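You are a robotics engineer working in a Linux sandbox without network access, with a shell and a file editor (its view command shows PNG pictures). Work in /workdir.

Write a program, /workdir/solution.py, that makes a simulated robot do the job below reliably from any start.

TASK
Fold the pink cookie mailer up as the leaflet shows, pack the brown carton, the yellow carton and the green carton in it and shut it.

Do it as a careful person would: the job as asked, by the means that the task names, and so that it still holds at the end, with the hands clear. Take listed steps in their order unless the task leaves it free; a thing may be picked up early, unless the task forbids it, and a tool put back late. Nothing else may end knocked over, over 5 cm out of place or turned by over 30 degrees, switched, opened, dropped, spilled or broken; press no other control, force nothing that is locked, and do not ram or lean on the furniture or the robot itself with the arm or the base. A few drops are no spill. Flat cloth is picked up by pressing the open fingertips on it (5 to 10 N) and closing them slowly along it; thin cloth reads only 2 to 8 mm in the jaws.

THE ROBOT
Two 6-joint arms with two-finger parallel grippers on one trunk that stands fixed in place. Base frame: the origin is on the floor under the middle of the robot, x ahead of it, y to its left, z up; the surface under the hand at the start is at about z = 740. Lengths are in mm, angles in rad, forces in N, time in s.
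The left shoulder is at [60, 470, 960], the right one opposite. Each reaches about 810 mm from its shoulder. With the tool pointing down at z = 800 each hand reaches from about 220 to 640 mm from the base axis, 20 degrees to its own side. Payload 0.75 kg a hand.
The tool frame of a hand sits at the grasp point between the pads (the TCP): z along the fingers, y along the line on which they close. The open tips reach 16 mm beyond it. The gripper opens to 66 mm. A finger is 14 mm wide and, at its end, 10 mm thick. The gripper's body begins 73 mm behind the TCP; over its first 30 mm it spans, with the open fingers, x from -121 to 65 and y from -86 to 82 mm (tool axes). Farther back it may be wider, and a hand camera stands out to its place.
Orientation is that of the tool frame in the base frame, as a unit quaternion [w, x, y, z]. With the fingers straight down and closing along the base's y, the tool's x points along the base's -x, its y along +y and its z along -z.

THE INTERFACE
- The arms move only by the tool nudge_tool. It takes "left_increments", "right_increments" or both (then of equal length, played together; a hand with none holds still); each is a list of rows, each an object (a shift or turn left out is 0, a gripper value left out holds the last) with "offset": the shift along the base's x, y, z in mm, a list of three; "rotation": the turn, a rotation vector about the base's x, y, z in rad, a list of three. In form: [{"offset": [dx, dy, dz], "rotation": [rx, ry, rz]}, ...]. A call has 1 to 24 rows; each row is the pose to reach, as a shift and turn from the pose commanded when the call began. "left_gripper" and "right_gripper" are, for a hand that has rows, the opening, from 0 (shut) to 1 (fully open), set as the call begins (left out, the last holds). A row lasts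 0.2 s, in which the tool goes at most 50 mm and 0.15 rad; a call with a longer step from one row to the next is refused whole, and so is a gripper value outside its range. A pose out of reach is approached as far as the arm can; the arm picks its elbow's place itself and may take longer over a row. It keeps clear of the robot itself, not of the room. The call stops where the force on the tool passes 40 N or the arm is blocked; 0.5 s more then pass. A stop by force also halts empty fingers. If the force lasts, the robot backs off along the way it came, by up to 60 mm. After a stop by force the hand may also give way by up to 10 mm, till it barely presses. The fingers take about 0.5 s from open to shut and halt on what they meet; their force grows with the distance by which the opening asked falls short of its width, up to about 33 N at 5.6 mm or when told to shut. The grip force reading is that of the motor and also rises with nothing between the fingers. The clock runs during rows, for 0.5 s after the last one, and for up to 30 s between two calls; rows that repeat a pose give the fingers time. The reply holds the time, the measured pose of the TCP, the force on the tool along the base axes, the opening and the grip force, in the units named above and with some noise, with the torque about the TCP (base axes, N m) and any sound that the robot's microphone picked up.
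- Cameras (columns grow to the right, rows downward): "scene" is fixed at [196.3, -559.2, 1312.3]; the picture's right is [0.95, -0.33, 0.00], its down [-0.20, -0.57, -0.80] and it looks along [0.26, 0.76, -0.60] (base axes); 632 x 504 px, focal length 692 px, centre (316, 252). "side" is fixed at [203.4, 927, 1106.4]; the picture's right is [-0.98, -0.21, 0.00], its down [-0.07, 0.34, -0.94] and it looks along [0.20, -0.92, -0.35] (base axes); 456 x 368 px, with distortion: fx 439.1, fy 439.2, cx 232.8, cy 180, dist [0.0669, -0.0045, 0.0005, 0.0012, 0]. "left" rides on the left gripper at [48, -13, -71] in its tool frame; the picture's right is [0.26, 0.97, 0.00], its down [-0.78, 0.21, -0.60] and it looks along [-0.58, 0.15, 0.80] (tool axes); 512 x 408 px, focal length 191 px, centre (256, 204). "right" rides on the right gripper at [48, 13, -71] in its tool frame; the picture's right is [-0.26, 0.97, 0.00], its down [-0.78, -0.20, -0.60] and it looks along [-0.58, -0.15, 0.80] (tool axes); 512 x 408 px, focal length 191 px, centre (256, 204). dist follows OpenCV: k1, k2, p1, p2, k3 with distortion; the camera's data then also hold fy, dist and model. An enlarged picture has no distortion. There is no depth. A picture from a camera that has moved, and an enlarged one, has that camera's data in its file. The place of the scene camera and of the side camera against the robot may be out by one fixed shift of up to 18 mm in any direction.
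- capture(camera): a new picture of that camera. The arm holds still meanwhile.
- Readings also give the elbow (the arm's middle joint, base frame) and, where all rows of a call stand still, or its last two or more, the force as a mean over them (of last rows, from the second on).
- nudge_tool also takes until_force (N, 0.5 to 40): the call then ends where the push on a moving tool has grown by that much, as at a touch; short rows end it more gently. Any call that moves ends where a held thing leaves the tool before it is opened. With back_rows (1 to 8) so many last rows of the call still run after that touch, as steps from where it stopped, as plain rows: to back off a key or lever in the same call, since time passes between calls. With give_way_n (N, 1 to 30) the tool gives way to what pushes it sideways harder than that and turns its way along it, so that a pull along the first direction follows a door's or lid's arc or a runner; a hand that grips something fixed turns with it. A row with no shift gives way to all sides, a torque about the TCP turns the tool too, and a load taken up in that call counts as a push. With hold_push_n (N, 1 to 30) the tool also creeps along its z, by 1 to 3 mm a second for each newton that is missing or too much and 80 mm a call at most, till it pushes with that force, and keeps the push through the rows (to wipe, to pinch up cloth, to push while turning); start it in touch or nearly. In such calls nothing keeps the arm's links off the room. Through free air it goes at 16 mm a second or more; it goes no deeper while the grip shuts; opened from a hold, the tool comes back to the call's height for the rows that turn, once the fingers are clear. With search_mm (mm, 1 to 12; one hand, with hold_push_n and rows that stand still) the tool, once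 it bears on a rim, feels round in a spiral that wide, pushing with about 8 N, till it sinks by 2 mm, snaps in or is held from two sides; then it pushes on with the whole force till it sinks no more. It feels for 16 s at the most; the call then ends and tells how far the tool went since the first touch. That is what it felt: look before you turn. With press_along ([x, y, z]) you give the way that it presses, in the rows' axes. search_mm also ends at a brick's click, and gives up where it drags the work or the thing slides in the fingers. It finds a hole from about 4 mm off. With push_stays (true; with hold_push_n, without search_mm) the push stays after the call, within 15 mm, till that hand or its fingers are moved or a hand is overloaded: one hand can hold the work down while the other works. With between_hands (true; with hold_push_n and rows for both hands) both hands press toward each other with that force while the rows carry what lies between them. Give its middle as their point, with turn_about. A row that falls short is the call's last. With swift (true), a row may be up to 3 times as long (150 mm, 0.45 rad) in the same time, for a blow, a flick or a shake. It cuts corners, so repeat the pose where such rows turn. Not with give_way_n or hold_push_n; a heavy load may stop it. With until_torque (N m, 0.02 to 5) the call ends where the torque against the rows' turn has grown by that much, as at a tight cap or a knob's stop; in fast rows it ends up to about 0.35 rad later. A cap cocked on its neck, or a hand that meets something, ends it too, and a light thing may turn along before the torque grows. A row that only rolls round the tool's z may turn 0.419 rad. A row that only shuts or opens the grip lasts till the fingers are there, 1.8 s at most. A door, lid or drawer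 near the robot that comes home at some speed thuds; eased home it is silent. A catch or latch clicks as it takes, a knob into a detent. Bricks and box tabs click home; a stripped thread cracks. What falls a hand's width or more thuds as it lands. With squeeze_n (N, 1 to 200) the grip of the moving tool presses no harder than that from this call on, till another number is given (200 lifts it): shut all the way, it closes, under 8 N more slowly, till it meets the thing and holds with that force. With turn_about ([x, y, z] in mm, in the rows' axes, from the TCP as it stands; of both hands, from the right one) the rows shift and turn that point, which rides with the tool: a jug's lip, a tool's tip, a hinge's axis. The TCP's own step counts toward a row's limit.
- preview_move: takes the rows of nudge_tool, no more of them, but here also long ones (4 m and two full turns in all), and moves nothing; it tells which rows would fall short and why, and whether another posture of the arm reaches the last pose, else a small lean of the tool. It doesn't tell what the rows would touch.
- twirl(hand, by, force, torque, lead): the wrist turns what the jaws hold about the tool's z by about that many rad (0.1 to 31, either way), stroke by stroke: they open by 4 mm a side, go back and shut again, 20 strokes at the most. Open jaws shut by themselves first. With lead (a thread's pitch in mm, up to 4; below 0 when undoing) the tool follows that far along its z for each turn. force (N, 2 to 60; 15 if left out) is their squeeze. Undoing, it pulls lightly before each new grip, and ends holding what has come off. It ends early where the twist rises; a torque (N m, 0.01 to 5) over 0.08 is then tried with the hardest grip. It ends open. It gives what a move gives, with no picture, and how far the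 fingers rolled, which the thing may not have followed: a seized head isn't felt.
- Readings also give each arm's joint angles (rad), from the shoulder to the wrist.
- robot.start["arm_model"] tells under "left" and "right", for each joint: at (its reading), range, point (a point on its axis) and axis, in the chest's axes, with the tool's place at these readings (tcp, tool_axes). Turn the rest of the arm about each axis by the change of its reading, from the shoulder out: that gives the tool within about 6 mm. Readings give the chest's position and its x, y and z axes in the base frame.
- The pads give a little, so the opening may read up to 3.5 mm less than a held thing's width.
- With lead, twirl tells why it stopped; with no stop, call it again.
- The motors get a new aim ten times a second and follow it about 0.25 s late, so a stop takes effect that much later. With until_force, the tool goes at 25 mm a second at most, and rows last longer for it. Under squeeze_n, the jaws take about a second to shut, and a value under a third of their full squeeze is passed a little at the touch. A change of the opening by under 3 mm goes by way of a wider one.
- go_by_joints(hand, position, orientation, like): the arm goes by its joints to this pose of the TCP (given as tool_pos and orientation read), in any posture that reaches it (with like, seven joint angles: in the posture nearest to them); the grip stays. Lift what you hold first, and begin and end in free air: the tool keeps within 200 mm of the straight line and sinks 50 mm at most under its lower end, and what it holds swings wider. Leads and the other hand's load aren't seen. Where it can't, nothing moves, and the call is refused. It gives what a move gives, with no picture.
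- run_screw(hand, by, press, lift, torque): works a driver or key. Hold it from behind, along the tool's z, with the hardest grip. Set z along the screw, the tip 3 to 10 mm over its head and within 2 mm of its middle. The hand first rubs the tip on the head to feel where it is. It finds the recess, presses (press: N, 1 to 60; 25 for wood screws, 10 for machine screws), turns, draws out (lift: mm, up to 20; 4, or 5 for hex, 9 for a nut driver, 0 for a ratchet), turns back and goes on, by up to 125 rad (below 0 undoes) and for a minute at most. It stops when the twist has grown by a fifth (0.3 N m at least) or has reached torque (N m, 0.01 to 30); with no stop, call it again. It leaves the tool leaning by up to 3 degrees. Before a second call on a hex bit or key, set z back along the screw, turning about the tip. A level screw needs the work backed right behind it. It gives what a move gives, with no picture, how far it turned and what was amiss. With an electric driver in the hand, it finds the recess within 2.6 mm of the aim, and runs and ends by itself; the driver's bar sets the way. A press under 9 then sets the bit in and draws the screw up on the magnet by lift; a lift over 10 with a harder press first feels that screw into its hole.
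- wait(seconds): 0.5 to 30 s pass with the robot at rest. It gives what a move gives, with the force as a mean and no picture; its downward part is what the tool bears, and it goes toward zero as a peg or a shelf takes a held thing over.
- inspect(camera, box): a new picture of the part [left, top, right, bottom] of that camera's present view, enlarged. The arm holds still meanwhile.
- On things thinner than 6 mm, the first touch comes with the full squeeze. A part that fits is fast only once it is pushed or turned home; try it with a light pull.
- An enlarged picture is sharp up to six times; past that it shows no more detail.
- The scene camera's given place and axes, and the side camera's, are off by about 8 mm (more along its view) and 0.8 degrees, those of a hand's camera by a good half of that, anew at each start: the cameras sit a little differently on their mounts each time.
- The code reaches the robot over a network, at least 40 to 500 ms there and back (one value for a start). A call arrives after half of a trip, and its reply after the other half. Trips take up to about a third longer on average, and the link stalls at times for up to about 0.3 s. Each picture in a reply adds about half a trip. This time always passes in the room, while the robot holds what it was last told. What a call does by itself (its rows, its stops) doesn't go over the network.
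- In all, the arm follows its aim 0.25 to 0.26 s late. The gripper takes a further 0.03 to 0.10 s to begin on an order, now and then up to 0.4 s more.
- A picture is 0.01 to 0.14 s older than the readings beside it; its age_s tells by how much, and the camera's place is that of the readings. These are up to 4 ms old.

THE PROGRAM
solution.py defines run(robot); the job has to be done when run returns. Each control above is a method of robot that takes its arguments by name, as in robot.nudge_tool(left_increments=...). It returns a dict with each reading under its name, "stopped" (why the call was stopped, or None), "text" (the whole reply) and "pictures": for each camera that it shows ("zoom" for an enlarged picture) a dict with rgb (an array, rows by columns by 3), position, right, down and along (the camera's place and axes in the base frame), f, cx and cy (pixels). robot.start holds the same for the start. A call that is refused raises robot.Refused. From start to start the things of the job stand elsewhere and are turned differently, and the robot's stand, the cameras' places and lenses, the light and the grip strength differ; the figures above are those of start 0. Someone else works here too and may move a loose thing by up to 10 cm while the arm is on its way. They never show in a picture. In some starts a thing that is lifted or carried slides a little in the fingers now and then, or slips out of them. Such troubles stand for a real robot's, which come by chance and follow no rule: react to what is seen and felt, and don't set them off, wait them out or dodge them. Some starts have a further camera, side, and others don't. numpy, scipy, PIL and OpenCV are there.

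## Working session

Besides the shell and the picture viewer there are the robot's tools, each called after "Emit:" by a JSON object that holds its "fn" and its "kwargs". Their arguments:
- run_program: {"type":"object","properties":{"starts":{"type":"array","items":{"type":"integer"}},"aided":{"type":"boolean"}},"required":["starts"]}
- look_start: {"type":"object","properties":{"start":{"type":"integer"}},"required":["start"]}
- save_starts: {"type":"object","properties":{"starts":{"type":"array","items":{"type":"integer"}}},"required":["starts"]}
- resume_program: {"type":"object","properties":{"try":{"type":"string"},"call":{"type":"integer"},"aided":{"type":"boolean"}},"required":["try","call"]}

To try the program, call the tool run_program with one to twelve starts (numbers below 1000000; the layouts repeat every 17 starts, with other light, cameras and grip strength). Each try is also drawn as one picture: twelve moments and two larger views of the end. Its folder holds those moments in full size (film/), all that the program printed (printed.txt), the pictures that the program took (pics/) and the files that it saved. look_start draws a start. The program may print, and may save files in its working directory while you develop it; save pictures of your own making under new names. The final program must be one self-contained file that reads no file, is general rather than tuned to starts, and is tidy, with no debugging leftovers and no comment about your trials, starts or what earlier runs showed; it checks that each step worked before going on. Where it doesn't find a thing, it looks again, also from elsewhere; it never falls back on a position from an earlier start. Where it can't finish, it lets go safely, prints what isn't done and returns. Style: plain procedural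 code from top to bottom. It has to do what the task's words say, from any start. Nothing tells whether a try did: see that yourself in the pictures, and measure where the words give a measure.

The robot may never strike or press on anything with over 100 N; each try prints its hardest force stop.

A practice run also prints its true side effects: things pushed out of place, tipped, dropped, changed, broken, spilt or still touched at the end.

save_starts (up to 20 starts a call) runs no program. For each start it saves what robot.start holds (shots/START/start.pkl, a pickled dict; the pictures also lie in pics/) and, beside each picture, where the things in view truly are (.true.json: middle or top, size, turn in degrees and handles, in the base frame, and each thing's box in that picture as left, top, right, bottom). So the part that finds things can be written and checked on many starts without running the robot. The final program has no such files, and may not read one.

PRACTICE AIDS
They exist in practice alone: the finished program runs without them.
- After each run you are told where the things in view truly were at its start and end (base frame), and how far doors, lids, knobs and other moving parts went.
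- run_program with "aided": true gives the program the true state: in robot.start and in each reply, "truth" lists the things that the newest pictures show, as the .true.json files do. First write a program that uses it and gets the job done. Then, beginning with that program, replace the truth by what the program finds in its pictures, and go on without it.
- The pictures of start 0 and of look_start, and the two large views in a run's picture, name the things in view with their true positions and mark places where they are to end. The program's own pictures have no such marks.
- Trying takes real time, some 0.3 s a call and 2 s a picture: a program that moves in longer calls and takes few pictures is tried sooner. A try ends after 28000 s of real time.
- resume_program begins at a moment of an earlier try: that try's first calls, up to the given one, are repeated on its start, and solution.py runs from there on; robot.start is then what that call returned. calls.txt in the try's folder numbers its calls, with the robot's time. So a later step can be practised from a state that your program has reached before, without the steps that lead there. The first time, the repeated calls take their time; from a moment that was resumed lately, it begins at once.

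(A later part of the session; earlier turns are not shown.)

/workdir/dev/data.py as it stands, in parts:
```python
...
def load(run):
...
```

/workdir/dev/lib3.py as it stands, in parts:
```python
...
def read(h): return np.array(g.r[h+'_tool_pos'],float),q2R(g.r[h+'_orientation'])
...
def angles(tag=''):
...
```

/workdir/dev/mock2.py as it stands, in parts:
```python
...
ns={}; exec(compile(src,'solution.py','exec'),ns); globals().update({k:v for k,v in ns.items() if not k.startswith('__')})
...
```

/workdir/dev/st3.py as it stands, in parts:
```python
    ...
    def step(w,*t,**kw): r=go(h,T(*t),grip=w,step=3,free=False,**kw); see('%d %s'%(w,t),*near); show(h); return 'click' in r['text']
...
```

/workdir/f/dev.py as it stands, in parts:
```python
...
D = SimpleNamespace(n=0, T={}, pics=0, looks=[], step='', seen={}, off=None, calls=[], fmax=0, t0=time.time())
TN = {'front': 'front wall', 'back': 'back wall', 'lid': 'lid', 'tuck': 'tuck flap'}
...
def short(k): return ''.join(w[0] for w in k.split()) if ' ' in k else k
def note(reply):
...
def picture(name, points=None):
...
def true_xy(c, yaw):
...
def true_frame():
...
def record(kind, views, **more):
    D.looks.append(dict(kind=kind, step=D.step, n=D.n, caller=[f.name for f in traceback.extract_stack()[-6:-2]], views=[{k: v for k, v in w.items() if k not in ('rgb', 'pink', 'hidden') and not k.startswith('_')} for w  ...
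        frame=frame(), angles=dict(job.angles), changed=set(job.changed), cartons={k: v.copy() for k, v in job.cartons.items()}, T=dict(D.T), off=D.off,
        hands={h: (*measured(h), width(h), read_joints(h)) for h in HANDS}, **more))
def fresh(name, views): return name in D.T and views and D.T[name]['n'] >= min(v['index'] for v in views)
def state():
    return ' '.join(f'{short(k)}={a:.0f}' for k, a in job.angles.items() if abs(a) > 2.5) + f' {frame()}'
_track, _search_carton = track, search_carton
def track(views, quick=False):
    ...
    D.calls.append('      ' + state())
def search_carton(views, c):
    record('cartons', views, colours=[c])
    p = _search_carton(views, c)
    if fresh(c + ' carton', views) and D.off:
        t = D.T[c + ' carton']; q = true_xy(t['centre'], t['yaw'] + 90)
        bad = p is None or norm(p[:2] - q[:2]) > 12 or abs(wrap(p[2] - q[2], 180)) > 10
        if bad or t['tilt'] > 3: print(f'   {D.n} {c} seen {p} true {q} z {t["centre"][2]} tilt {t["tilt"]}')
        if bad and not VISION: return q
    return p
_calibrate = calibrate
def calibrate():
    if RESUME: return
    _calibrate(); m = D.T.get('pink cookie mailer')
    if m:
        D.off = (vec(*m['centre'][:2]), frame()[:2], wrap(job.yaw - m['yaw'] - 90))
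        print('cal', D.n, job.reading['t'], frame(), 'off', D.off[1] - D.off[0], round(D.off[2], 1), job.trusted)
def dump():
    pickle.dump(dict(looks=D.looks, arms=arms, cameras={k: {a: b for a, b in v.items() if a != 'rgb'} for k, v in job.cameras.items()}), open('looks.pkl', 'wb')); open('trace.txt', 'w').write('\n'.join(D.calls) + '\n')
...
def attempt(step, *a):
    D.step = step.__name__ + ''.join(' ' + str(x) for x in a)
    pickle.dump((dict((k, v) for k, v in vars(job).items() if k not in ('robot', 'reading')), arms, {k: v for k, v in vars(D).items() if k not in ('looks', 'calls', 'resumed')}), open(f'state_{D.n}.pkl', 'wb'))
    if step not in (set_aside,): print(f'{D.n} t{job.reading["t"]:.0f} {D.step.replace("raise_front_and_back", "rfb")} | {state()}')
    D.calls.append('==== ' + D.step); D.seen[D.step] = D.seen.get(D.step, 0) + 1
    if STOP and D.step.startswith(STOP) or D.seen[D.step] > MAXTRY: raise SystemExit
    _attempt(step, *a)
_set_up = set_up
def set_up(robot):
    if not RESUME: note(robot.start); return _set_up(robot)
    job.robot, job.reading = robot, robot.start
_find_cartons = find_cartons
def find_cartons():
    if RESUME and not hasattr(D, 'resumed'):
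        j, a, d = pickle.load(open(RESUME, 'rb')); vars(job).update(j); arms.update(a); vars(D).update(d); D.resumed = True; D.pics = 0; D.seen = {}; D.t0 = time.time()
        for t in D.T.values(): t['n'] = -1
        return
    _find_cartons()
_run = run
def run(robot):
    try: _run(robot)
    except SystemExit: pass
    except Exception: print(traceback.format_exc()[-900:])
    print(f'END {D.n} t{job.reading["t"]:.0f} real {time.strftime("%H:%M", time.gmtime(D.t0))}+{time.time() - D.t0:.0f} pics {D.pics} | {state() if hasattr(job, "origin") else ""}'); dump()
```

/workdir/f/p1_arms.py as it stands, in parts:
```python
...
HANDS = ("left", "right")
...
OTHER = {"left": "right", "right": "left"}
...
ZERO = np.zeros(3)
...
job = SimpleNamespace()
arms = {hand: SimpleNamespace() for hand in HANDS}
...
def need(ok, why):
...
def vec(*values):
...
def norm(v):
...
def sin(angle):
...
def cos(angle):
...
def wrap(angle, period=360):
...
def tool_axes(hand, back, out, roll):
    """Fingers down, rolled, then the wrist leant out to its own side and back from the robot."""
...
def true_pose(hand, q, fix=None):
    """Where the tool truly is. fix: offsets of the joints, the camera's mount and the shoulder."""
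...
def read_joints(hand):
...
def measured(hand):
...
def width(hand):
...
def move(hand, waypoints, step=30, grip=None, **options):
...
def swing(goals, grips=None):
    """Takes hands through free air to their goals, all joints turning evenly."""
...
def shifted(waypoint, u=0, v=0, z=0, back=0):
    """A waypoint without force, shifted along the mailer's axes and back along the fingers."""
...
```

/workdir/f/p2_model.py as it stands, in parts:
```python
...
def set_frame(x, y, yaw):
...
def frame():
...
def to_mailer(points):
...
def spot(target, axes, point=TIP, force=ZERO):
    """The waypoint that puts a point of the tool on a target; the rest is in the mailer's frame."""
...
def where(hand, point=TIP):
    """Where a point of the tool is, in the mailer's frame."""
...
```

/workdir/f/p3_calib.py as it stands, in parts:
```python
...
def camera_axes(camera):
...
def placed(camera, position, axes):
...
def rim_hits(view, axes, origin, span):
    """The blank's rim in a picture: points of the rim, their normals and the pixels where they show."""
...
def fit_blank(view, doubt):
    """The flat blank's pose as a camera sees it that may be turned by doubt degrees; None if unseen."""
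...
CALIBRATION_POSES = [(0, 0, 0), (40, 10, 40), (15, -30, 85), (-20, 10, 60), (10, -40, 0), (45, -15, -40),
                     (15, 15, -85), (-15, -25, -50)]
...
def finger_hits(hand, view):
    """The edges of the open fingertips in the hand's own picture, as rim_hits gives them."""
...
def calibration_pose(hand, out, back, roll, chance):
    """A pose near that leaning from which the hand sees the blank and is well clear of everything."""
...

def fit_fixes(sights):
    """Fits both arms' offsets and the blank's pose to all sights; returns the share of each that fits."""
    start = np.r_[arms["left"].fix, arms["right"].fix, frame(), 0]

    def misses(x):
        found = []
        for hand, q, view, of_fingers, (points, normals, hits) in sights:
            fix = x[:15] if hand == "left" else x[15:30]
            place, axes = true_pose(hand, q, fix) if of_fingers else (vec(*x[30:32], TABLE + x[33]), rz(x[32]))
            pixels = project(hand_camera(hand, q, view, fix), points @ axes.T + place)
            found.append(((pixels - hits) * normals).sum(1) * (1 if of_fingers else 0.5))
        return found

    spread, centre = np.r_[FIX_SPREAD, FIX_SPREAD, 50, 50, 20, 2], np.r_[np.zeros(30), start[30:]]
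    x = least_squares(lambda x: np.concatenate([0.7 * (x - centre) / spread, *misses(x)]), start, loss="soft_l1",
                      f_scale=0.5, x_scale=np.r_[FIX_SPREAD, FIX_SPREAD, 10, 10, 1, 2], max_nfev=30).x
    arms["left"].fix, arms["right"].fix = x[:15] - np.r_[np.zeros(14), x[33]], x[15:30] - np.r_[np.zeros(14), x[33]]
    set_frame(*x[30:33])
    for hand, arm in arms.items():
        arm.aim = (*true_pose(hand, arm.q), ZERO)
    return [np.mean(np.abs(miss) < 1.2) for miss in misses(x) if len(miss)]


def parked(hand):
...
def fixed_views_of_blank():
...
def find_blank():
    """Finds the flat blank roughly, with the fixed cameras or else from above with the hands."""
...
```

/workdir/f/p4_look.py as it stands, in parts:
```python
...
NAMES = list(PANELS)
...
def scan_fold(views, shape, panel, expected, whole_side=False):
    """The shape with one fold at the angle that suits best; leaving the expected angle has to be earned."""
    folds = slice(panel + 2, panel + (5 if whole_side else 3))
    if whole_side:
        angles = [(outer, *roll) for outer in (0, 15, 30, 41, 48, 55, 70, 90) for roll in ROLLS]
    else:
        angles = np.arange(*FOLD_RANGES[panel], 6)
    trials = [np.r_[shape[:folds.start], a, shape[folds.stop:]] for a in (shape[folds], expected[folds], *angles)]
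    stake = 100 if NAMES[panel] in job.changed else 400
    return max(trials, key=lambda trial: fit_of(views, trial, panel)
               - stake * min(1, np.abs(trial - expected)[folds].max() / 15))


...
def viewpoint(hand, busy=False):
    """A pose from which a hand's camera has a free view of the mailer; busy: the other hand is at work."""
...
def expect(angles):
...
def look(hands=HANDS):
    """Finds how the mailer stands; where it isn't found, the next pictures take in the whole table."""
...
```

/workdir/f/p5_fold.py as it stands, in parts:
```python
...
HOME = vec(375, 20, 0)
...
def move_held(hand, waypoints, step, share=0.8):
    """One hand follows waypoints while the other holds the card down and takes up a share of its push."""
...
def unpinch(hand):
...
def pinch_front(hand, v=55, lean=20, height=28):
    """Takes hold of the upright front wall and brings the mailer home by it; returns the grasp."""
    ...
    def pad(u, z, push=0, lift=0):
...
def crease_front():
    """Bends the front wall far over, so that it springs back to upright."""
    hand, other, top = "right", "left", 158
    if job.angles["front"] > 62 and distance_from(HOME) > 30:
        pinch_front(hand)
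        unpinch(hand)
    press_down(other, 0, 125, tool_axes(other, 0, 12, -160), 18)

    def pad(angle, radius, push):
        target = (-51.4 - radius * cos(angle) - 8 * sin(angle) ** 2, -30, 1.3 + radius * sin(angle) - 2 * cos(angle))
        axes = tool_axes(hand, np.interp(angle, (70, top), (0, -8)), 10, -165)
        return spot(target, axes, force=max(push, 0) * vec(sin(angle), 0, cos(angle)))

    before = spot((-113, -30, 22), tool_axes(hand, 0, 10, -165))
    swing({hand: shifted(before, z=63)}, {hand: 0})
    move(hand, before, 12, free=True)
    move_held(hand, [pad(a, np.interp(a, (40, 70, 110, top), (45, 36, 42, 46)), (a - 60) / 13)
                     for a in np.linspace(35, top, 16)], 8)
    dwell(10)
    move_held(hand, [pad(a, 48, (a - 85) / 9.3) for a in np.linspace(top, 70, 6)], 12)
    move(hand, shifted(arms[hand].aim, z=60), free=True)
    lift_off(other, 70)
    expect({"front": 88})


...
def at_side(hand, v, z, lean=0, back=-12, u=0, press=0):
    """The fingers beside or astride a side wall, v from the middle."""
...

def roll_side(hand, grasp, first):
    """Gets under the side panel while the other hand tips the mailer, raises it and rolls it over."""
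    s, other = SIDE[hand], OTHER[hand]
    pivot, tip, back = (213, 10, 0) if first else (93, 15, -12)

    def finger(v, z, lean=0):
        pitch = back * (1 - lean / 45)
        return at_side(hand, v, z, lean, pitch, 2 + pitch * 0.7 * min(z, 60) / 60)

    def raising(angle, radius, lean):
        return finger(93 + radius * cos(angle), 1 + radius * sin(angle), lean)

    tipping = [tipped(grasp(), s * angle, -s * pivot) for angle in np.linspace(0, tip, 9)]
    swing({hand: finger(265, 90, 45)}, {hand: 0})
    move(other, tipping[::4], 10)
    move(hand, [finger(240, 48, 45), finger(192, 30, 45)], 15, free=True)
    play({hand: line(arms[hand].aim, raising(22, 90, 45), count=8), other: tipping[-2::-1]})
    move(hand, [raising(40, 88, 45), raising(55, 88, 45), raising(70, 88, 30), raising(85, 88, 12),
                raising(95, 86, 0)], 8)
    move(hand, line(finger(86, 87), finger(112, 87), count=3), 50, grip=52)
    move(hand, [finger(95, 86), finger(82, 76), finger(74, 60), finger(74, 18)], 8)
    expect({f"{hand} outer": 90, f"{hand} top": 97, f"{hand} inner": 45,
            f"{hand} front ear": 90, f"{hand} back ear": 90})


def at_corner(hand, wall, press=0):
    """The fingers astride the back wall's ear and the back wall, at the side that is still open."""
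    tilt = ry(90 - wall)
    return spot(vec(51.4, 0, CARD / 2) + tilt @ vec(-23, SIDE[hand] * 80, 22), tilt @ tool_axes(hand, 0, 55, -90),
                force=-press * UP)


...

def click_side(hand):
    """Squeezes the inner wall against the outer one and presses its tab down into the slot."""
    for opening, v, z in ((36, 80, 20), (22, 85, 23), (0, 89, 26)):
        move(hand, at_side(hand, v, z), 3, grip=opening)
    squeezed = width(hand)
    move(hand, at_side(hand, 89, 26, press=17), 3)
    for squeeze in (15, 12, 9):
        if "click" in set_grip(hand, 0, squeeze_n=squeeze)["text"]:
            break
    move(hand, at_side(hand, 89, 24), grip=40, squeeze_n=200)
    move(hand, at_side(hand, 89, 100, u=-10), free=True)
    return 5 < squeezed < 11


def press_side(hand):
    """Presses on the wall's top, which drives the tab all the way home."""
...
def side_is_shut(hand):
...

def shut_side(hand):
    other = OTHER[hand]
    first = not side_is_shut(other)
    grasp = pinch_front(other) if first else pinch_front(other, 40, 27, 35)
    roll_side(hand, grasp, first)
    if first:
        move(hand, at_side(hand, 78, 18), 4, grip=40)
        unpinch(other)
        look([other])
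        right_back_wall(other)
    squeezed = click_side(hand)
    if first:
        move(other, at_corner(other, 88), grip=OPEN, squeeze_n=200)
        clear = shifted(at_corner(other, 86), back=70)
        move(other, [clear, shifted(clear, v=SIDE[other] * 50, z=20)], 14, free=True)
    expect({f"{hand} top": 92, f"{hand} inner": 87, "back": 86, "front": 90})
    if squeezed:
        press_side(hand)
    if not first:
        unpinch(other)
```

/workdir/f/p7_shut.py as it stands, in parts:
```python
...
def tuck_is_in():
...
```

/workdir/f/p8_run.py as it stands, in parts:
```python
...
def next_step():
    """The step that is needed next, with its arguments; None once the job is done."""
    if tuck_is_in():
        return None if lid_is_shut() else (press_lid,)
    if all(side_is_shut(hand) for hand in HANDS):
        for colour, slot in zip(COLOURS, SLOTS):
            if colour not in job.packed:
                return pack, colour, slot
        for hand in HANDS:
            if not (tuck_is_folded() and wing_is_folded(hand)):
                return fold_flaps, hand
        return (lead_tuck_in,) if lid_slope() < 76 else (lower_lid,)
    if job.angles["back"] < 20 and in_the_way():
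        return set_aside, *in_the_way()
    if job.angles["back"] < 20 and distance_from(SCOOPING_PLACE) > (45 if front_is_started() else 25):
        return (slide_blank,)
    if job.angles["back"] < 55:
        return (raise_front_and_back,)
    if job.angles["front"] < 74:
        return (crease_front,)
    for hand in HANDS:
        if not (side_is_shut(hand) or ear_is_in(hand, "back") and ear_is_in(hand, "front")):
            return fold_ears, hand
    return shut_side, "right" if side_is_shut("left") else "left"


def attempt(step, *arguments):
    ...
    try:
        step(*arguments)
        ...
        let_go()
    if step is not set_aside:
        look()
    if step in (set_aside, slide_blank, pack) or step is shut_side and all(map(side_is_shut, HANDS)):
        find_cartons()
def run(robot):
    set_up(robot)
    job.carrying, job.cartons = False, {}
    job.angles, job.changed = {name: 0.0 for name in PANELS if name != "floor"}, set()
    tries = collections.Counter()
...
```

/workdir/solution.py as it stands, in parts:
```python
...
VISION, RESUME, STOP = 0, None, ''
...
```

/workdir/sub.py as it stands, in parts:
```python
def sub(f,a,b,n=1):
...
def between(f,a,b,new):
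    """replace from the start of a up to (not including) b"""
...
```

```bash
cd /workdir && cat dev/mock2.py dev/ev_t.py dev/vt.py dev/sh.py dev/data.py sub.py; ls runs | tail -12
```

```text
"""Runs the final-style program on an ideal kinematic robot: only for vetting paths."""
import sys,pickle,glob,json,numpy as np,os,math,cv2,traceback
from scipy.spatial.transform import Rotation as Rot
src=''.join(open(f).read() for f in sorted(glob.glob('/workdir/f/p?_*.py')))
ns={}; exec(compile(src,'solution.py','exec'),ns); globals().update({k:v for k,v in ns.items() if not k.startswith('__')})
np.set_printoptions(precision=1,suppress=True,linewidth=200)
MAIN=__name__=='__main__'
start=int(sys.argv[1]) if MAIN else 12; STOP=sys.argv[2] if len(sys.argv)>2 and MAIN else ''; T={}
for f in glob.glob(f'/workdir/shots/{start}/pics/*.true.json'):
    for t in json.load(open(f))['things']: T[t['name']]=t
def caller():
    n=[f'{f.name}:{f.lineno}' for f in traceback.extract_stack() if f.filename=='solution.py' and f.name not in ('send','play','move','move_both','set_grip','swing','move_held','attempt','run')]
    return '<'.join(n[::-1][:2])
class R:
    Refused=KeyError
    def __init__(s): s.start=pickle.load(open(f'/workdir/shots/{start}/start.pkl','rb')); s.t=0; s.n=0; s.pics=0
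    def reply(s):
        r=dict(s.start); r['text']=''; r['t']=s.t; s.n+=1; r['stopped']=None
        for h in HANDS:
            q=joints_for(h,*arms[h].aim[:2],arms[h].q); p,M=chain(h,q)[:2]; x,y,z,w=Rot.from_matrix(M).as_quat()
            r[h+'_tool_pos']=p; r[h+'_orientation']=[w,x,y,z]; r[h+'_joint angles']=np.insert(q,2,0); r[h+'_grip_width']=arms[h].opening or (40 if job.carrying else 8.5)
        return r
    def nudge_tool(s,**k): s.t+=.9+.2*len(k.get('left_increments') or k['right_increments']); return s.reply()
    def inspect(s,**k): s.t+=.4; s.pics+=1; return s.reply()
    capture=go_by_joints=wait=inspect
NAMES=['tip']*2+['finger']*8+['rail','plate','cam','d405','mount','body','wrist']
_HP={}
def hp(h,w):
    k=(h,round(w))
    if k not in _HP:
        X=[block_edges(*b) for b in hand_blocks(h,w)]; _HP[k]=(np.vstack(X),np.concatenate([[n]*len(x) for n,x in zip(NAMES,X)]))
    return _HP[k]
_PP={}
for n_,p_ in PANELS.items():
    poly_=np.array(p_[3],np.float32); lo_,hi_=poly_.min(0),poly_.max(0)
    pts_=[(u,v) for u in np.arange(lo_[0]+3,hi_[0],8) for v in np.arange(lo_[1]+3,hi_[1],8) if cv2.pointPolygonTest(poly_,(float(u),float(v)),False)>0]
    pts_+=[tuple(x) for a,b in zip(poly_,np.roll(poly_,-1,0)) for x in np.linspace(a,b,max(2,int(norm(a-b)/5)))]
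    _PP[n_]=np.c_[np.array(pts_),np.full(len(pts_),1.2)]
H=np.full(table_grid(5).shape[:2],999.); G0=table_grid(5)[0,0,:2]
def clearance(pose,w,only,free):
    out={}; F=panel_frames(job.angles); W={h:hp(h,w[h])[0]@pose[h][1].T+pose[h][0] for h in pose}
    for h in only:
        X,N=hp(h,w[h]); p,A=pose[h]; B=hand_blocks(h,w[h]); o=OTHER[h]; m=N!='tip'
        if h=='right' and PH[0]:
            c=np.round((W[h][:,:2]-G0)/5).astype(int); np.minimum.at(H,(c[:,1],c[:,0]),W[h][:,2]-740)
        i=W[h][m][:,2].argmin()
        if N[m][i]!='finger' or W[h][m][i,2]<741: out[h[0]+':'+N[m][i]+'-table']=W[h][m][i,2]-742.5
        d=gap_to_blocks(W[h],STAND)[:,0]; out[h[0]+':'+N[d.argmin()]+'-stand']=d.min()
        d=(556+(W[h][:,2]-740)*.25-W[h][:,0])+(W[h][:,1]<-10)*99; out[h[0]+':'+N[d.argmin()]+'-leaflet']=d.min()
        for a,b in ((h,o),(o,h)):
            d=gap_to_blocks((W[a]-pose[b][0])@pose[b][1],hand_blocks(b,w[b])); i,j=np.unravel_index(d.argmin(),d.shape); nm={a:hp(a,w[a])[1][i],b:NAMES[j]}
            k='l:%s-r:%s'%(nm['left'],nm['right']); out[k]=min(out.get(k,99),d.min())
        for n,X in _PP.items():
            d=gap_to_blocks((to_base(X@F[n][0].T+F[n][1])-p)@A,B).min(0)-1.2
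            for j in np.where(d<12)[0]:
                if j<10 and not free: continue
                if j<10 and abs(F[n][0][2,2])>.999 and F[n][1][2]<1: continue
                k=h[0]+':'+NAMES[j]+'-'+n.replace('left ','L').replace('right ','R').replace(' ',''); out[k]=min(out.get(k,99),d[j])
        for c,cp in job.cartons.items():
            d=gap_to_blocks((carton_points(cp)-p)@A,B).min(0); j=d.argmin()
            if not job.carrying and 'take_carton' not in caller(): out[h[0]+':'+NAMES[j]+'-'+c]=d[j]
    return out
PH=[False]; _play=ns['play']
def play(paths,grips=None,free=False,again=True,**o):
    n=max(len(v) for v in paths.values()); worst={}; w={h:(grips or {}).get(h,arms[h].opening) for h in HANDS}
    if job.carrying: w['right']=40
    sw='swing' in [f.name for f in traceback.extract_stack()[-3:]]
    for i in sorted(set(np.linspace(0,n-1,min(n,12)).round().astype(int))):
        pose={h:(paths[h][min(i,len(paths[h])-1)][:2] if h in paths else arms[h].aim[:2]) for h in HANDS}
        for k,d in clearance(pose,w,paths,free).items():
            if d<(15 if '-r:' in k else 10 if sw or 'stand' in k or 'leaflet' in k else 6 if 'table' in k else 2) and d<worst.get(k,(99,))[0]: worst[k]=(d,i)
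    if worst: print('  ','SW' if sw else 'fr' if free else '  ',caller(),' '.join('%s %.0f@%d/%d'%(k,d,i,n) for k,(d,i) in sorted(worst.items(),key=lambda x:x[1])[:4]))
    for h,v in paths.items():
        q=arms[h].q; rg=arms[h].limits
        for i,x in enumerate(v):
            q2=joints_for(h,x[0],x[1],q)
            if norm(true_pose(h,q2)[0]-x[0])>.5 or (q2<rg[:,0]+.05).any() or (q2>rg[:,1]-.09).any() or q2[2]<.2 or np.abs(q2-q).max()>.35 or q2[4]<.3: print('   REACH',caller(),h,i,n,np.round(q2,2).tolist()); break
            q=q2
    return _play(paths,grips,free,again,**o)
ns['play']=play
def cal():
    m=T['pink cookie mailer']; set_frame(*m['centre'][:2],wrap(m['yaw']+90)); job.trusted=['left','right','scene','side']
    job.cartons={c:vec(*T[c+' carton']['centre'][:2],T[c+' carton']['yaw']+90) for c in COLOURS}
    for h in HANDS: ns['swing']({h:ns['viewpoint'](h),OTHER[h]:parked(OTHER[h])})
ns['calibrate']=cal; ns['track']=lambda *a,**k:True; ns['confirm']=lambda h:None; ns['search_carton']=lambda v,c: job.cartons[c].copy()
_need=ns['need']; ns['need']=lambda ok,why:None if 'fingers' in why else _need(ok,why)
_attempt=ns['attempt']
def attempt(step,*b):
    print('%.0f %s %s'%(r.t,step.__name__,b),{c:p.round().tolist() for c,p in job.cartons.items()} if step.__name__ in ('slide_blank',) else '')
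    if STOP and step.__name__==STOP: raise SystemExit
    _attempt(step,*b)
ns['attempt']=attempt
r=R()
if MAIN:
    try: ns['run'](r)
    except SystemExit: pass
    print('mock time %.0f s, calls %d, pics %d'%(r.t,r.n,r.pics)); np.save('/tmp/H.npy',H)
import os; os.environ['OMP_NUM_THREADS']=os.environ['OPENBLAS_NUM_THREADS']='1'
import sys; sys.path.insert(0,'/workdir/dev')
from data import *
cv2.setNumThreads(1)
TN={'front':'front wall','back':'back wall','lid':'lid','tuck':'tuck flap'}
for h in HANDS: TN.update({f'{h} {a}':f'{h} {b}' for a,b in (('front ear','front ear'),('back ear','back ear'),('wing','lid wing'),('outer','outer wall'),('top','wall top'),('inner','inner wall'))})
def short(k): return ''.join(w[0] for w in k.split()) if ' ' in k else k
def setup(L,noside=False):
    set_frame(*L['frame']); job.angles=dict(L['angles']); job.changed=set(L['changed'])
    V=[v for v in views_of(L) if not(noside and v['name']=='side')]
    for v in V: prepare(v)
    return V
def truth(L):
    n=min(v['index'] for v in L['views']); T=L['T']; m=T['pink cookie mailer']; p=true_xy(L,m['centre'],m['yaw']+90); p[2]=wrap(p[2])
    if m['n']<n: p[:]=np.nan
    return np.r_[p,[T[TN[k]]['now'] if TN[k] in T and T[TN[k]]['n']>=n else np.nan for k in NAMES[1:]]]
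def draw(V,shape):
    ims=[]; turns,shifts=unfold(shape)
    for v in V:
        im=cv2.resize(v['rgb'],None,fx=2,fy=2); _,_,px,nm=edges_in_sight(v,turns,shifts,EDGE_PANELS>=0)
        if len(px):
            o,s=edge_matches(v,px,nm,2.5)
            for p,k in zip(px,s): cv2.circle(im,tuple((2*p).astype(int)),3,(0,255,0) if k>0 else (0,0,255) if k<0 else (255,255,0),-1)
        ims.append(im)
    return ims
def one(a):
    run,i,L,noside=a; V=setup(L,noside); t=time.time(); s=fit_mailer(V); return run,L['n'],L['step'],len(V),s,truth(L),time.time()-t,shape_now()
if __name__=='__main__':
    from multiprocessing import Pool
    noside='ns' in sys.argv; runs=[os.path.basename(r) for a in sys.argv[1:] if a!='ns' for r in sorted(glob.glob('/workdir/runs/'+a))]
    jobs=[(run,i,L,noside) for run in runs for i,L in enumerate(load(run)['looks']) if L['kind']=='track' and not L['quick']]
    R=Pool(2).map(one,jobs,1); pickle.dump(R,open('/tmp/R.pkl','wb')); E=[]
    for run in runs:
        Q=[r for r in R if r[0]==run]; med=np.nanmedian([r[4][:3]-r[5][:3] for r in Q],0)
        for _,n,step,k,s,t,dt,pr in Q:
            e=s-t; e[:3]-=med; E.append(e); lim=np.r_[5,5,2,np.full(len(NAMES)-1,9)]
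            bad=[f"{short((['x','y','yaw']+NAMES[1:])[j])} {s[j]:.0f}/{t[j]:.0f}" for j in np.where(np.abs(e)>lim)[0]]
            bad+=[f"{short(NAMES[j-2])}? {s[j]:.0f}<-{pr[j]:.0f}" for j in range(3,len(s)) if np.isnan(t[j]) and abs(s[j]-pr[j])>12]
            if bad: print(run[-2:],n,step[:12],k,', '.join(bad))
        print(run,len(Q),'bias',med,'time %.1f'%np.mean([r[6] for r in Q]))
    print('p90',dict(zip(map(short,['x','y','yaw']+NAMES[1:]),np.nanpercentile(np.abs(E),90,axis=0).round(1).tolist())))
import sys; sys.path.insert(0,'/workdir/dev')
from ev_t import *
ims=[]
for a in sys.argv[1:]:
    run,n=a.split(':')
    for L in load(run)['looks']:
        if L['kind']=='track' and L['n']==int(n):
            V=setup(L); s=fit_mailer(V); print(shape_now(),s,truth(L),sep='\n'); ims+=draw(V,s)
sheet('v/s.png',ims,4 if len(ims)>4 else 2,480 if len(ims)>4 else 600)
import sys; sys.path.insert(0,'/workdir/dev')
from data import *
# sh.py run n0 n1 [cams] [w]
d=load(sys.argv[1]); a,b=int(sys.argv[2]),int(sys.argv[3]); cams=sys.argv[4].split(',') if len(sys.argv)>4 else None; ims=[]
for L in d['looks']:
    if a<=L['n']<=b and L['kind']=='track':
        for v in views_of(L):
            if cams is None or v['name'] in cams:
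                im=v['rgb'].copy(); cv2.putText(im,f"{L['n']} {v['name']}",(5,25),0,.8,(255,255,0),2); ims.append(im)
sheet('v/s.png',ims,min(4,len(ims)),int(sys.argv[5]) if len(sys.argv)>5 else 400)
import sys,pickle,glob,os,numpy as np,cv2,time
src=''.join(open(f).read() for f in sorted(glob.glob('/workdir/f/p?_*.py'))); exec(compile(src,'solution.py','exec'))
np.set_printoptions(precision=1,suppress=True,linewidth=200)
def load(run):
    d=pickle.load(open(f'/workdir/runs/{run}/looks.pkl','rb')); files=[f for f in sorted(glob.glob(f'/workdir/runs/{run}/pics/*.png'),key=lambda f:int(os.path.basename(f).split('_')[0])) if not os.path.basename(f).startswith('000')]
    for L in d['looks']:
        for v in L['views']: v['file']=files[v['index']-1]
    return d
def views_of(L): return [dict(v,rgb=cv2.imread(v['file'])[...,::-1].copy()) for v in L['views']]
def sheet(out,ims,cols,w=400):
    h=int(w*0.8); ims=[cv2.resize(i,(w,h),interpolation=cv2.INTER_AREA) for i in ims]; ims+=[ims[0]*0]*(-len(ims)%cols)
    cv2.imwrite(out,np.vstack([np.hstack(ims[i:i+cols]) for i in range(0,len(ims),cols)])[...,::-1])
def true_xy(L,c,yaw):
    o,p,a=L['off']; return vec(*(p+rz(a)[:2,:2]@(vec(*c[:2])-o)),yaw+a)
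def sub(f,a,b,n=1):
    f='/workdir/f/'+f if '/' not in f else f
    s=open(f).read(); assert s.count(a)>=1,(f,a); assert n==0 or s.count(a)==1,('many',f,a); open(f,'w').write(s.replace(a,b))
def between(f,a,b,new):
    """replace from the start of a up to (not including) b"""
    f='/workdir/f/'+f; s=open(f).read(); i=s.index(a); j=s.index(b,i+1) if b else len(s); open(f,'w').write(s[:i]+new+s[j:])
102_start0
102_start12
102_start8
102_start9
103_start0
103_start1
103_start12
103_start13
103_start16
103_start7
103_start8
103_start9
```

```bash
cd /workdir && head -30 runs/103_start7/printed.txt; grep -n "set_aside\|take_carton\|look_at\|release" runs/103_start7/trace.txt | cut -c1-230 | head -50; ls runs/103_start7 | head -40
```

```text
cal 48 97.0 [249.2 118.9   7.9] off [0.2 3.9] 0.9 ['left', 'right', 'scene', 'side']
set_aside: the yellow carton isn't in the fingers
114 t213 slide_blank |  [249.2 118.9   7.9]
133 t243 rfb |  [312.  133.9  21.9]
   205 jump [375.  20.   0.] -> [394.8  23.3   5.9] quick=False
205 t373 crease_front | front=36 back=74 [394.8  23.3   5.9]
   223 jump [394.8  23.3   5.9] -> [409.8  26.5  12.9] quick=False
223 t413 fold_ears left | front=87 back=74 lfe=-6 rfe=-10 [409.8  26.5  12.9]
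253 t474 fold_ears right | front=86 back=65 lfe=89 lbe=82 rfe=-10 [377.9  20.   -0.1]
283 t534 shut_side left | front=86 back=68 lfe=89 lbe=82 rfe=87 rbe=82 [378.8  21.   -0.1]
337 t615 shut_side left | front=87 back=86 lfe=89 lbe=82 lo=46 lt=33 li=68 rfe=86 rbe=68 [372.8  21.9  -4.1]
   STOP 356 t649 roll_side:1386<shut_side:1443 l tip[ 2.1 60.8 62.2] 
shut_side: stopped in row 15 (left hand): the force on the tool passed its limit at 44 N (the readings are from after the stop); the commanded pose is now the measured one
369 t666 shut_side left | front=87 back=70 lfe=89 lbe=82 lo=52 lt=33 li=68 rfe=86 rbe=68 [381.8  21.1  -0.1]
   STOP 387 t698 roll_side:1386<shut_side:1443 l tip[ 1.4 63.7 61.6] 
shut_side: stopped in row 15 (left hand): the force on the tool passed its limit at 46 N (the readings are from after the stop); the commanded pose is now the measured one
400 t715 shut_side left | front=87 back=68 lfe=89 lbe=82 lo=52 lt=33 li=68 rfe=86 rbe=68 [378.8  22.   -0.1]
END 400 t715 real 20:50+1402 pics 121 | front=87 back=68 lfe=89 lbe=82 lo=52 lt=33 li=68 rfe=86 rbe=68 [378.8  22.   -0.1]
29:==== set_aside green yellow
30:55 t120 take_carton:1521<set_aside:1563 l tip[100.1 208.2 249.8] err[-0.6 -0.6  3.8] F[ 3.4 -1.2  1.5] w66.2 r tip[ 216.1 -327.1  156.2] err[-0.4  0.9  6.2] F[2.1 1.  2.7] w65.8 
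31:56 t120 take_carton:1522<set_aside:1563 r tip[ 216.  -327.2  131.6] err[-0.5  0.8  6.6] F[1.  2.1 1.9] w65.8 
32:58 t122 take_carton:1524<set_aside:1563 r tip[ 214.  -328.9   45.3] err[-0.5 -0.5  5.3] F[2.3 0.9 1.7] w56.1 
33:59 t124 settle:380<take_carton:1525 r tip[ 214.9 -328.5   40.6] err[ 0.5 -0.   0.6] F[1.7 1.  2. ] w56.1 
34:60 t126 take_carton:1526<set_aside:1563 r tip[ 214.5 -328.3   16.4] err[0.  0.1 1.4] F[1.7 0.9 1.1] w56.1 
35:61 t127 take_carton:1528<set_aside:1563 r tip[ 213.  -328.2   14. ] err[-1.4  0.3 -1.1] F[1.6 0.7 6.4] w38.7 
36:62 t128 take_carton:1529<set_aside:1563 r tip[ 213.4 -328.    15. ] err[-1.   0.4  0. ] F[ 2.6 -0.1  7.5] w38.7 
37:63 t129 take_carton:1532<set_aside:1563 r tip[ 213.5 -328.4   83.5] err[-0.9  0.1 -1.5] F[-1.  -0.7 -3.4] w38.7 
38:64 t131 set_aside:1565 r tip[ 129.1 -388.2   86.2] err[1.4 2.2 1.2] F[ 5.   2.1 -1.6] w38.7 
39:65 t132 set_aside:1566 r tip[ 126.2 -389.9   28.1] err[-1.6  0.6  1.1] F[1.  0.2 2.2] w38.7 
40:66 t133 set_aside:1567 r tip[ 126.3 -390.8   16.9] err[-1.5 -0.3  0.9] F[0.7 2.  1.9] w38.7 
41:67 t134 release_carton:1538<set_aside:1568 r tip[ 124.8 -391.4   13.9] err[-2.9 -0.9 -2.1] F[-1.2 -0.7  1.2] w56.0 
42:68 t136 set_aside:1569 r tip[ 127.8 -391.2  150.5] err[-0.  -0.7  0.5] F[-0.7 -1.1 -2.6] w56.0 
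46:==== set_aside yellow
47:75 t155 take_carton:1521<set_aside:1563 l tip[ 99.9 209.1 243. ] err[-0.7  0.2 -3. ] F[-1.1  0.3  0.4] w66.2 r tip[ 164.  -193.1  144. ] err[-1.   1.1 -0.5] F[2.  0.9 1.7] w65.7 
48:76 t156 take_carton:1522<set_aside:1563 r tip[ 163.6 -192.6  120.9] err[-1.3  1.5  1.3] F[0.9 1.7 1.9] w65.7 
49:78 t158 take_carton:1524<set_aside:1563 r tip[ 186.8 -189.1   39.4] err[-1.  -1.5  0.7] F[-4.9 -4.   1.4] w55.9 
50:79 t159 settle:380<take_carton:1525 r tip[ 188.5 -185.5   38.7] err[ 0.7  2.  -0.1] F[-5.3 -5.1  1.4] w55.9 
51:80 t161 settle:380<take_carton:1525 r tip[ 187.3 -188.1   38. ] err[-0.5 -0.5 -0.7] F[-5.8 -5.4  0.7] w55.9 
52:81 t162 take_carton:1526<set_aside:1563 r tip[ 195.5 -188.3   14.5] err[ 0.1 -2.1 -0.5] F[-5.1 -4.2  1.3] w55.9 
53:82 t165 take_carton:1528<set_aside:1563 r tip[ 198.3 -186.9   14.2] err[ 2.8 -0.7 -0.8] F[-1.  -0.3  0.2] w0.0 
54:83 t166 take_carton:1529<set_aside:1563 r tip[ 198.3 -186.9   14.2] err[ 2.8 -0.7 -0.8] F[-0.9 -0.7  1.6] w0.0 
62:==== set_aside yellow
63:94 t188 take_carton:1521<set_aside:1563 l tip[ 99.8 209.8 241.6] err[-0.7  0.9 -4.4] F[-0.4 -0.5  0.7] w66.2 r tip[ 139.2 -228.4  150.1] err[-0.8  0.5  0.1] F[1.6 1.8 2.3] w66.1 
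64:95 t188 take_carton:1522<set_aside:1563 r tip[ 139.  -228.6  125.9] err[-1.   0.4  0.9] F[1.6 1.  2.5] w66.1 
65:97 t190 take_carton:1524<set_aside:1563 r tip[ 137.6 -226.9   40. ] err[-0.1  1.7  0. ] F[1.4 0.8 1.5] w55.9 
66:98 t192 settle:380<take_carton:1525 r tip[ 136.5 -229.2   37.9] err[-1.2 -0.5 -2.1] F[1.3 1.5 1.7] w55.9 
67:99 t194 settle:380<take_carton:1525 r tip[ 139.2 -229.7   41.3] err[ 1.5 -1.1  1.3] F[1.9 2.5 2.1] w55.9 
68:100 t195 take_carton:1526<set_aside:1563 r tip[ 139.  -229.8   16.5] err[ 1.3 -1.2  1.5] F[1.5 1.9 2. ] w55.9 
69:101 t197 take_carton:1528<set_aside:1563 r tip[ 138.1 -230.6   14.5] err[ 0.4 -1.9 -0.5] F[-0.4  0.2  3.5] w38.7 
70:102 t198 take_carton:1529<set_aside:1563 r tip[ 138.1 -230.6   14.5] err[ 0.4 -1.9 -0.5] F[-0.9 -0.1  4.7] w38.7 
71:103 t199 take_carton:1532<set_aside:1563 r tip[ 138.  -230.8   84.6] err[ 0.4 -2.1 -0.4] F[-1.1 -1.  -2.9] w38.7 
72:104 t201 set_aside:1565 r tip[  40.5 -378.2   84.5] err[ 1.8 -0.1 -0.5] F[ 4.1  2.  -1.5] w38.7 
73:105 t202 set_aside:1566 r tip[  39.2 -379.    27.1] err[ 0.5 -1.   0.1] F[1.3 1.6 1.3] w38.7 
74:106 t203 set_aside:1567 r tip[  38.9 -379.4   16.8] err[ 0.3 -1.4  0.8] F[0.1 0.5 0.6] w38.7 
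75:107 t204 release_carton:1538<set_aside:1568 r tip[  38.6 -379.6   16.1] err[-0.  -1.6  0.1] F[-0.7 -0.7  0.6] w55.7 
76:108 t206 set_aside:1569 r tip[  40.  -379.7  152.6] err[ 1.3 -1.7  2.6] F[-1.5 -0.1 -2.2] w55.7 
calls.txt
film
film.png
looks.pkl
pics
printed.txt
solution.py
state_114.pkl
state_133.pkl
state_205.pkl
state_223.pkl
state_253.pkl
state_283.pkl
state_337.pkl
state_369.pkl
state_400.pkl
state_54.pkl
state_74.pkl
state_93.pkl
trace.txt
```

```bash
cd /workdir && cp -r f /tmp/f_103b && python3 - <<'E'
from sub import *
sub('p5_fold.py','''    before = spot((-113, -30, 22), tool_axes(hand, 0, 10, -165))
    swing({hand: shifted(before, z=63)}, {hand: 0})
    move(hand, before, 12, free=True)
    move_held(hand, [pad(a, np.interp(a, (40, 70, 110, top), (45, 36, 42, 46)), (a - 60) / 13)
                     for a in np.linspace(35, top, 16)], 8)
''','''    def at_edge(angle):
        target = (-59.4 - 57.4 * cos(angle), -30, max(57.4 * sin(angle) - 19, 7))
        return spot(target, tool_axes(hand, 0, 10, -165))

    start = min(job.angles["front"], 50)
    swing({hand: shifted(at_edge(start), u=-10, z=70)}, {hand: 0})
    move(hand, shifted(at_edge(start), u=-10), 12, free=True)
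    move_held(hand, [at_edge(a) for a in np.linspace(start, 58, 5)]
              + [pad(a, np.interp(a, (40, 70, 110, top), (45, 36, 42, 46)), (a - 60) / 13)
                 for a in np.linspace(51, top, 14)], 8)
''')
between('p5_fold.py','def at_corner','def click_side','')
between('p5_fold.py','def shut_side',None,'''def shut_side(hand):
    other = OTHER[hand]
    grasp = pinch_front(other, 40, 27, 35)
    roll_side(hand, grasp)
    squeezed = click_side(hand)
    expect({f"{hand} top": 92, f"{hand} inner": 87, "back": 86, "front": 90})
    if squeezed:
        press_side(hand)
    unpinch(other)
''')
sub('p5_fold.py','def roll_side(hand, grasp, first):','def roll_side(hand, grasp):')
sub('p5_fold.py','''    pivot, tip, back = (213, 10, 0) if first else (93, 15, -12)
''','''    pivot, tip = (93, 15) if side_is_shut(other) else (213, 10)
''')
sub('p5_fold.py','pitch = back * (1 - lean / 45)','pitch = -12 * (1 - lean / 45)')
sub('p5_fold.py','''        return at_side(hand, v, z, lean, pitch,''','''        return at_side(hand, v, z, lean, pitch,''')
# calibration is repeated if it doesn't hold together
between('p3_calib.py','def calibrate():',None,'''def gather_sights(hand):
    """What a hand's camera sees of the flat blank and of its own fingers, from many leanings."""
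    chance, sights = np.random.default_rng(1), []

    def sight():
        view = picture(hand)
        pose = fit_blank(view, 9)
        if pose:
            sights.append((hand, read_joints(hand), view, False, rim_hits(view, *pose, 1.5)))
        return view

    swing({hand: viewpoint(hand), OTHER[hand]: parked(OTHER[hand])})
    sight()
    for i, leaning in enumerate(CALIBRATION_POSES):
        pose = calibration_pose(hand, *leaning, chance)
        if pose:
            swing({hand: pose})
            view = sight()
            if i % 4 == 0:
                sights.append((hand, read_joints(hand), view, True, finger_hits(hand, view)))
    place, axes = measured(hand)
    view = picture(hand, vec((0, -55, 15), (0, 55, 15), (-25, 0, 0), (25, 0, 0)) @ axes.T + place)
    sights.append((hand, read_joints(hand), view, True, finger_hits(hand, view)))
    move(hand, shifted(arms[hand].aim, z=80), free=True)
    need(sum(not of_fingers for _, _, _, of_fingers, _ in sights) >= 4, f"the {hand} camera saw too little")
    return sights


def calibrate():
    """Learns where fingers and cameras truly are, from how they see the flat blank."""
    set_fixes(np.zeros(15), np.zeros(15))
    find_blank()
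    sights = gather_sights("left") + gather_sights("right")
    swing({hand: parked(hand) for hand in HANDS})
    need(np.mean(np.array(fit_fixes(sights)) > 0.6) > 0.8, "the pictures of the flat mailer don't agree")
    job.trusted = list(HANDS)
    for view in fixed_views_of_blank():
        pose = fit_blank(view, 3)
        if pose:
            turn = job.axes @ pose[0].T
            position = turn @ (view["position"] - pose[1]) + job.origin
            if norm(position - view["position"]) < 70:
                job.cameras[view["name"]] = placed(job.cameras[view["name"]], position, camera_axes(view) @ turn.T)
                job.trusted.append(view["name"])
''')
sub('p3_calib.py','''    arms["left"].fix, arms["right"].fix = x[:15] - np.r_[np.zeros(14), x[33]], x[15:30] - np.r_[np.zeros(14), x[33]]
    set_frame(*x[30:33])
    for hand, arm in arms.items():
        arm.aim = (*true_pose(hand, arm.q), ZERO)
''','''    set_fixes(*(x[:30].reshape(2, 15) - np.r_[np.zeros(14), x[33]]))
    set_frame(*x[30:33])
''')
sub('p3_calib.py','def fit_fixes(sights):','''def set_fixes(*fixes):
    for (hand, arm), fix in zip(arms.items(), fixes):
        arm.fix = fix
        arm.aim = (*true_pose(hand, arm.q), ZERO)


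def fit_fixes(sights):''')
sub('p8_run.py','''    if tuck_is_in():
        return None''','''    if not job.trusted:
        return (calibrate,)
    if tuck_is_in():
        return None''')
sub('p8_run.py','''    if step is not set_aside:
        look()
    if step in (set_aside, slide_blank, pack) or''','''    if not job.trusted:
        return
    if step not in (calibrate, set_aside):
        look()
    if step in (calibrate, set_aside, slide_blank, pack) or''')
sub('p8_run.py','''    job.carrying, job.cartons = False, {}
''','''    job.carrying, job.cartons, job.trusted = False, {}, []
    set_frame(*HOME)
''')
sub('p8_run.py','''        calibrate()
        find_cartons()
''','')
sub('p8_run.py','job.angles["back"] < 55:','job.angles["back"] < 55:')
# the tracker: a fold that wasn't worked on keeps its angle unless the new one shows well
sub('p4_look.py','''    stake = 100 if NAMES[panel] in job.changed else 400''','''    stake = 100 if NAMES[panel] in job.changed else 550''')
E
python3 - <<'E'
import re
p='/workdir/f/dev.py'; s=open(p).read()
i=s.index('_track, _search_carton'); j=s.index('def search_carton')
s=s[:i]+'''_track, _search_carton, _best_place, _confirm, _release_carton = track, search_carton, best_place, confirm, release_carton
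def track(views):
    record('track', views, quick=False); t0 = time.process_time()
    ok = _track(views); bad = []; D.cpu += time.process_time() - t0
    if fresh('pink cookie mailer', views):
        p = true_frame(); d = frame() - p; D.dev.append(d); d = d - np.median(D.dev, 0); D.calls.append(f'      true {p}')
        if norm(d[:2]) + 2 * abs(d[2]) > 11:
            bad.append(f'pose {frame()}/{p}')
            if not VISION and norm(d[:2]) + 2 * abs(d[2]) > 20: set_frame(*p); bad.append('FIX')
        for k, t in TN.items():
            if fresh(t, views) and abs(job.angles[k] - D.T[t]['now']) > 9:
                bad.append(f'{short(k)} {job.angles[k]:.0f}/{D.T[t]["now"]:.0f}')
                if not VISION and abs(job.angles[k] - D.T[t]['now']) > 15: job.angles[k] = D.T[t]['now']; bad.append('FIX')
        D.calls.append('      TRUE ' + ' '.join(f'{short(k)}={D.T[t]["now"]:.0f}' for k, t in TN.items() if fresh(t, views) and abs(D.T[t]['now']) > 2.5))
    if bad or not ok: print(f'   {D.n} track {ok}', *bad)
    D.calls.append('      ' + state())
    return ok
def best_place(views, shape):
    if sys._getframe(1).f_code.co_name == 'confirm': record('confirm', views)
    return _best_place(views, shape)
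def release_carton(opening):
    if opening < 50:
        v = picture('right'); record('held', [v], taken=getattr(job, 'taken', None)); c = D.step.split()[1] + ' carton'
        if fresh(c, [v]):
            t = D.T[c]; q = true_xy(t['centre'], t['yaw'] + 90)
            print(f'   {D.n} held {to_mailer(vec(*q[:2], t["centre"][2]))} tilt {t["tilt"]} tip {where("right")} w{width("right")}')
    _release_carton(opening)
'''+s[j:]
s=s.replace("fmax=0,","fmax=0, dev=[], cpu=0,")
s=s.replace("('rgb', 'pink', 'hidden')","('rgb', 'pink', 'hidden', 'card', 'coarse', 'tones')")
i=s.index('_calibrate = calibrate'); j=s.index('def dump')
s=s[:i]+'''_calibrate = calibrate
def calibrate():
    _calibrate(); m = D.T.get('pink cookie mailer')
    if m: D.off = (vec(*m['centre'][:2]), frame()[:2], wrap(job.yaw - m['yaw'] - 90))
    print('cal', D.n, job.reading['t'], frame(), job.trusted[2:], *(('off', D.off[1] - D.off[0], round(D.off[2], 1)) if m else ()))
'''+s[j:]
i=s.index('_set_up = set_up'); j=s.index('_run = run')
s=s[:i]+'''_set_up = set_up
def set_up(robot):
    global REARING_TOP, REARING_WAIT
    D.pick = int(abs(robot.start['left_tool_pos'][0] * 10 + robot.start['right_tool_pos'][1] * 10))
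    if not RESUME: note(robot.start); _set_up(robot)
    else: job.robot, job.reading = robot, robot.start
    exec(VARY, globals())
_next_step = next_step
def next_step():
    if RESUME and not hasattr(D, 'resumed'):
        j, a, d = pickle.load(open(RESUME, 'rb')); vars(job).update(j); arms.update(a); vars(D).update(d); D.resumed = True; D.pics = 0; D.seen = {}; D.t0 = time.time()
        for t in D.T.values(): t['n'] = -1
    return _next_step()
VARY = """
REARING_TOP, REARING_WAIT = [(146, 10), (146, 25), (138, 25), (150, 15)][D.pick % 4]; print('vary', REARING_TOP, REARING_WAIT)
"""
'''+s[j:]
s=s.replace("if step not in (set_aside,):","if step not in (set_aside, calibrate):")
s=s.replace("pics {D.pics} |","pics {D.pics} cpu {D.cpu:.0f} |")
# print only what changed in the state
s=s.replace('''print(f'{D.n} t{job.reading["t"]:.0f} {D.step.replace("raise_front_and_back", "rfb")} | {state()}')''','''print(f'{D.n} t{job.reading["t"]:.0f} {news()} > {D.step.replace("raise_front_and_back", "rfb")}')''')
s=s.replace("_track, _search_carton,",'''def news():
    old = getattr(D, 'told', {}); new = {k: a for k, a in job.angles.items() if abs(a - old.get(k, 0)) > 3}; D.told = {**old, **new}
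    return ' '.join(f'{short(k)}={a:.0f}' for k, a in new.items()) + ' ' + str(frame().round().astype(int))
_track, _search_carton,''',1)
open(p,'w').write(s)
p='/workdir/dev/mock2.py'; s=open(p).read()
s=s.replace("ns['calibrate']=cal;","cal.__name__='calibrate'; ns['calibrate']=cal;")
open(p,'w').write(s)
E
./mk.sh 0 && python3 dev/mock2.py 12 2>&1 | cut -c1-210 | tail -90
```

```text
0 calibrate () 
13 set_aside ('green', 'yellow', 'brown') 
45 set_aside ('yellow', 'brown') 
81 set_aside ('brown',) 
110 slide_blank () {'brown': [500.0, -250.0, 0.0], 'yellow': [380.0, -250.0, 0.0], 'green': [290.0, -250.0, 0.0]}
136 raise_front_and_back () 
      carry:1370<raise_front_and_back:1521 r:rail-stand 9@7/8
   fr raise_front_and_back:1535 l:d405-leaflet 10@5/6
      raise_front_and_back:1542 r:rail-stand 7@8/9
254 crease_front () 
   fr crease_front:1567 r:plate-stand 9@5/6
      crease_front:1568 r:d405-stand 9@0/20 l:plate-r:rail 12@17/20
      crease_front:1572 l:plate-r:rail 11@1/11
288 fold_ears ('left',) 
342 fold_ears ('right',) 
396 shut_side ('left',) 
      roll_side:1649<shut_side:1685 l:rail-r:cam 11@11/15 l:plate-r:cam 11@13/15
      click_side:1657<shut_side:1686 l:plate-r:cam 15@0/3
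462 shut_side ('right',) 
   fr pinch_front:1391<shut_side:1684 l:finger-Ltop 2@5/6
      roll_side:1649<shut_side:1685 l:cam-r:rail 11@11/15 l:cam-r:plate 11@13/15
      click_side:1657<shut_side:1686 l:cam-r:plate 15@0/3
535 pack ('brown', 45.5) 
   REACH pack:1825 right 5 7 [1.13, 1.13, 0.62, -0.3, 1.27, -1.94]
   REACH release_carton:1770<pack:1826 right 0 1 [1.13, 1.15, 0.62, -0.3, 1.25, -1.94]
   REACH pack:1828 right 0 5 [1.13, 1.13, 0.62, -0.3, 1.27, -1.94]
587 pack ('yellow', -45.5) 
636 pack ('green', 0) 
      release_carton:1770<pack:1826 r:tip-brown 1@0/1 r:tip-yellow 1@0/1
686 fold_flaps ('left',) 
   fr fold_tuck:1882<fold_flaps:1916 l:tip-tuck -5@0/6
   fr fold_wing:1897<fold_flaps:1919 l:finger-Lwing 2@8/9
754 fold_flaps ('right',) 
   fr fold_wing:1897<fold_flaps:1919 r:finger-Rwing 2@8/9
800 lower_lid () 
   fr lower_lid:1953 l:finger-front -2@0/1 l:tip-front 2@0/1
      lower_lid:1955 r:body-tuck -19@18/19 r:rail-tuck -13@13/19 r:rail-lid -11@18/19 r:cam-Rwing -9@18/19
      lower_lid:1956 r:body-tuck -15@0/18 r:rail-tuck -13@2/18 r:cam-Rwing -8@0/18 r:rail-lid -7@0/18
826 lead_tuck_in () 
   fr lead_tuck_in:1986 r:finger-lid -4@3/4 r:finger-back -4@3/4 r:tip-back -2@3/4 r:rail-lid -1@3/4
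      lead_tuck_in:1993 r:rail-lid -1@0/5 r:rail-Rwing 0@0/5
      lead_tuck_in:1993 r:rail-lid -1@0/5 r:rail-Rwing 0@0/5
      lead_tuck_in:1993 r:rail-lid -1@0/2 r:rail-Rwing 0@0/2
      lead_tuck_in:1993 r:rail-lid -1@0/2 r:rail-Rwing 0@0/2
      lead_tuck_in:1993 r:rail-lid -1@0/2 r:rail-Rwing 0@0/2 l:rail-tuck 0@0/2
      lead_tuck_in:1993 r:rail-lid -1@0/3 r:rail-Rwing 0@0/3
      lead_tuck_in:1993 r:rail-lid -1@0/3 r:rail-Rwing 0@0/3
      lead_tuck_in:1998 r:rail-lid -1@5/6 r:rail-Rwing 0@5/6
858 press_lid () 
      press_lid:2019 l:rail-lid -5@10/11 l:rail-tuck -1@10/11 l:rail-Lwing -0@10/11
      press_lid:2020 l:rail-lid -6@1/2 l:rail-tuck -1@1/2 l:rail-Lwing -1@1/2
      press_lid:2021 l:rail-lid -5@0/11 l:rail-tuck -0@0/11 l:rail-Lwing 0@0/11
The mailer is folded, packed and shut.
mock time 881 s, calls 491, pics 138
```

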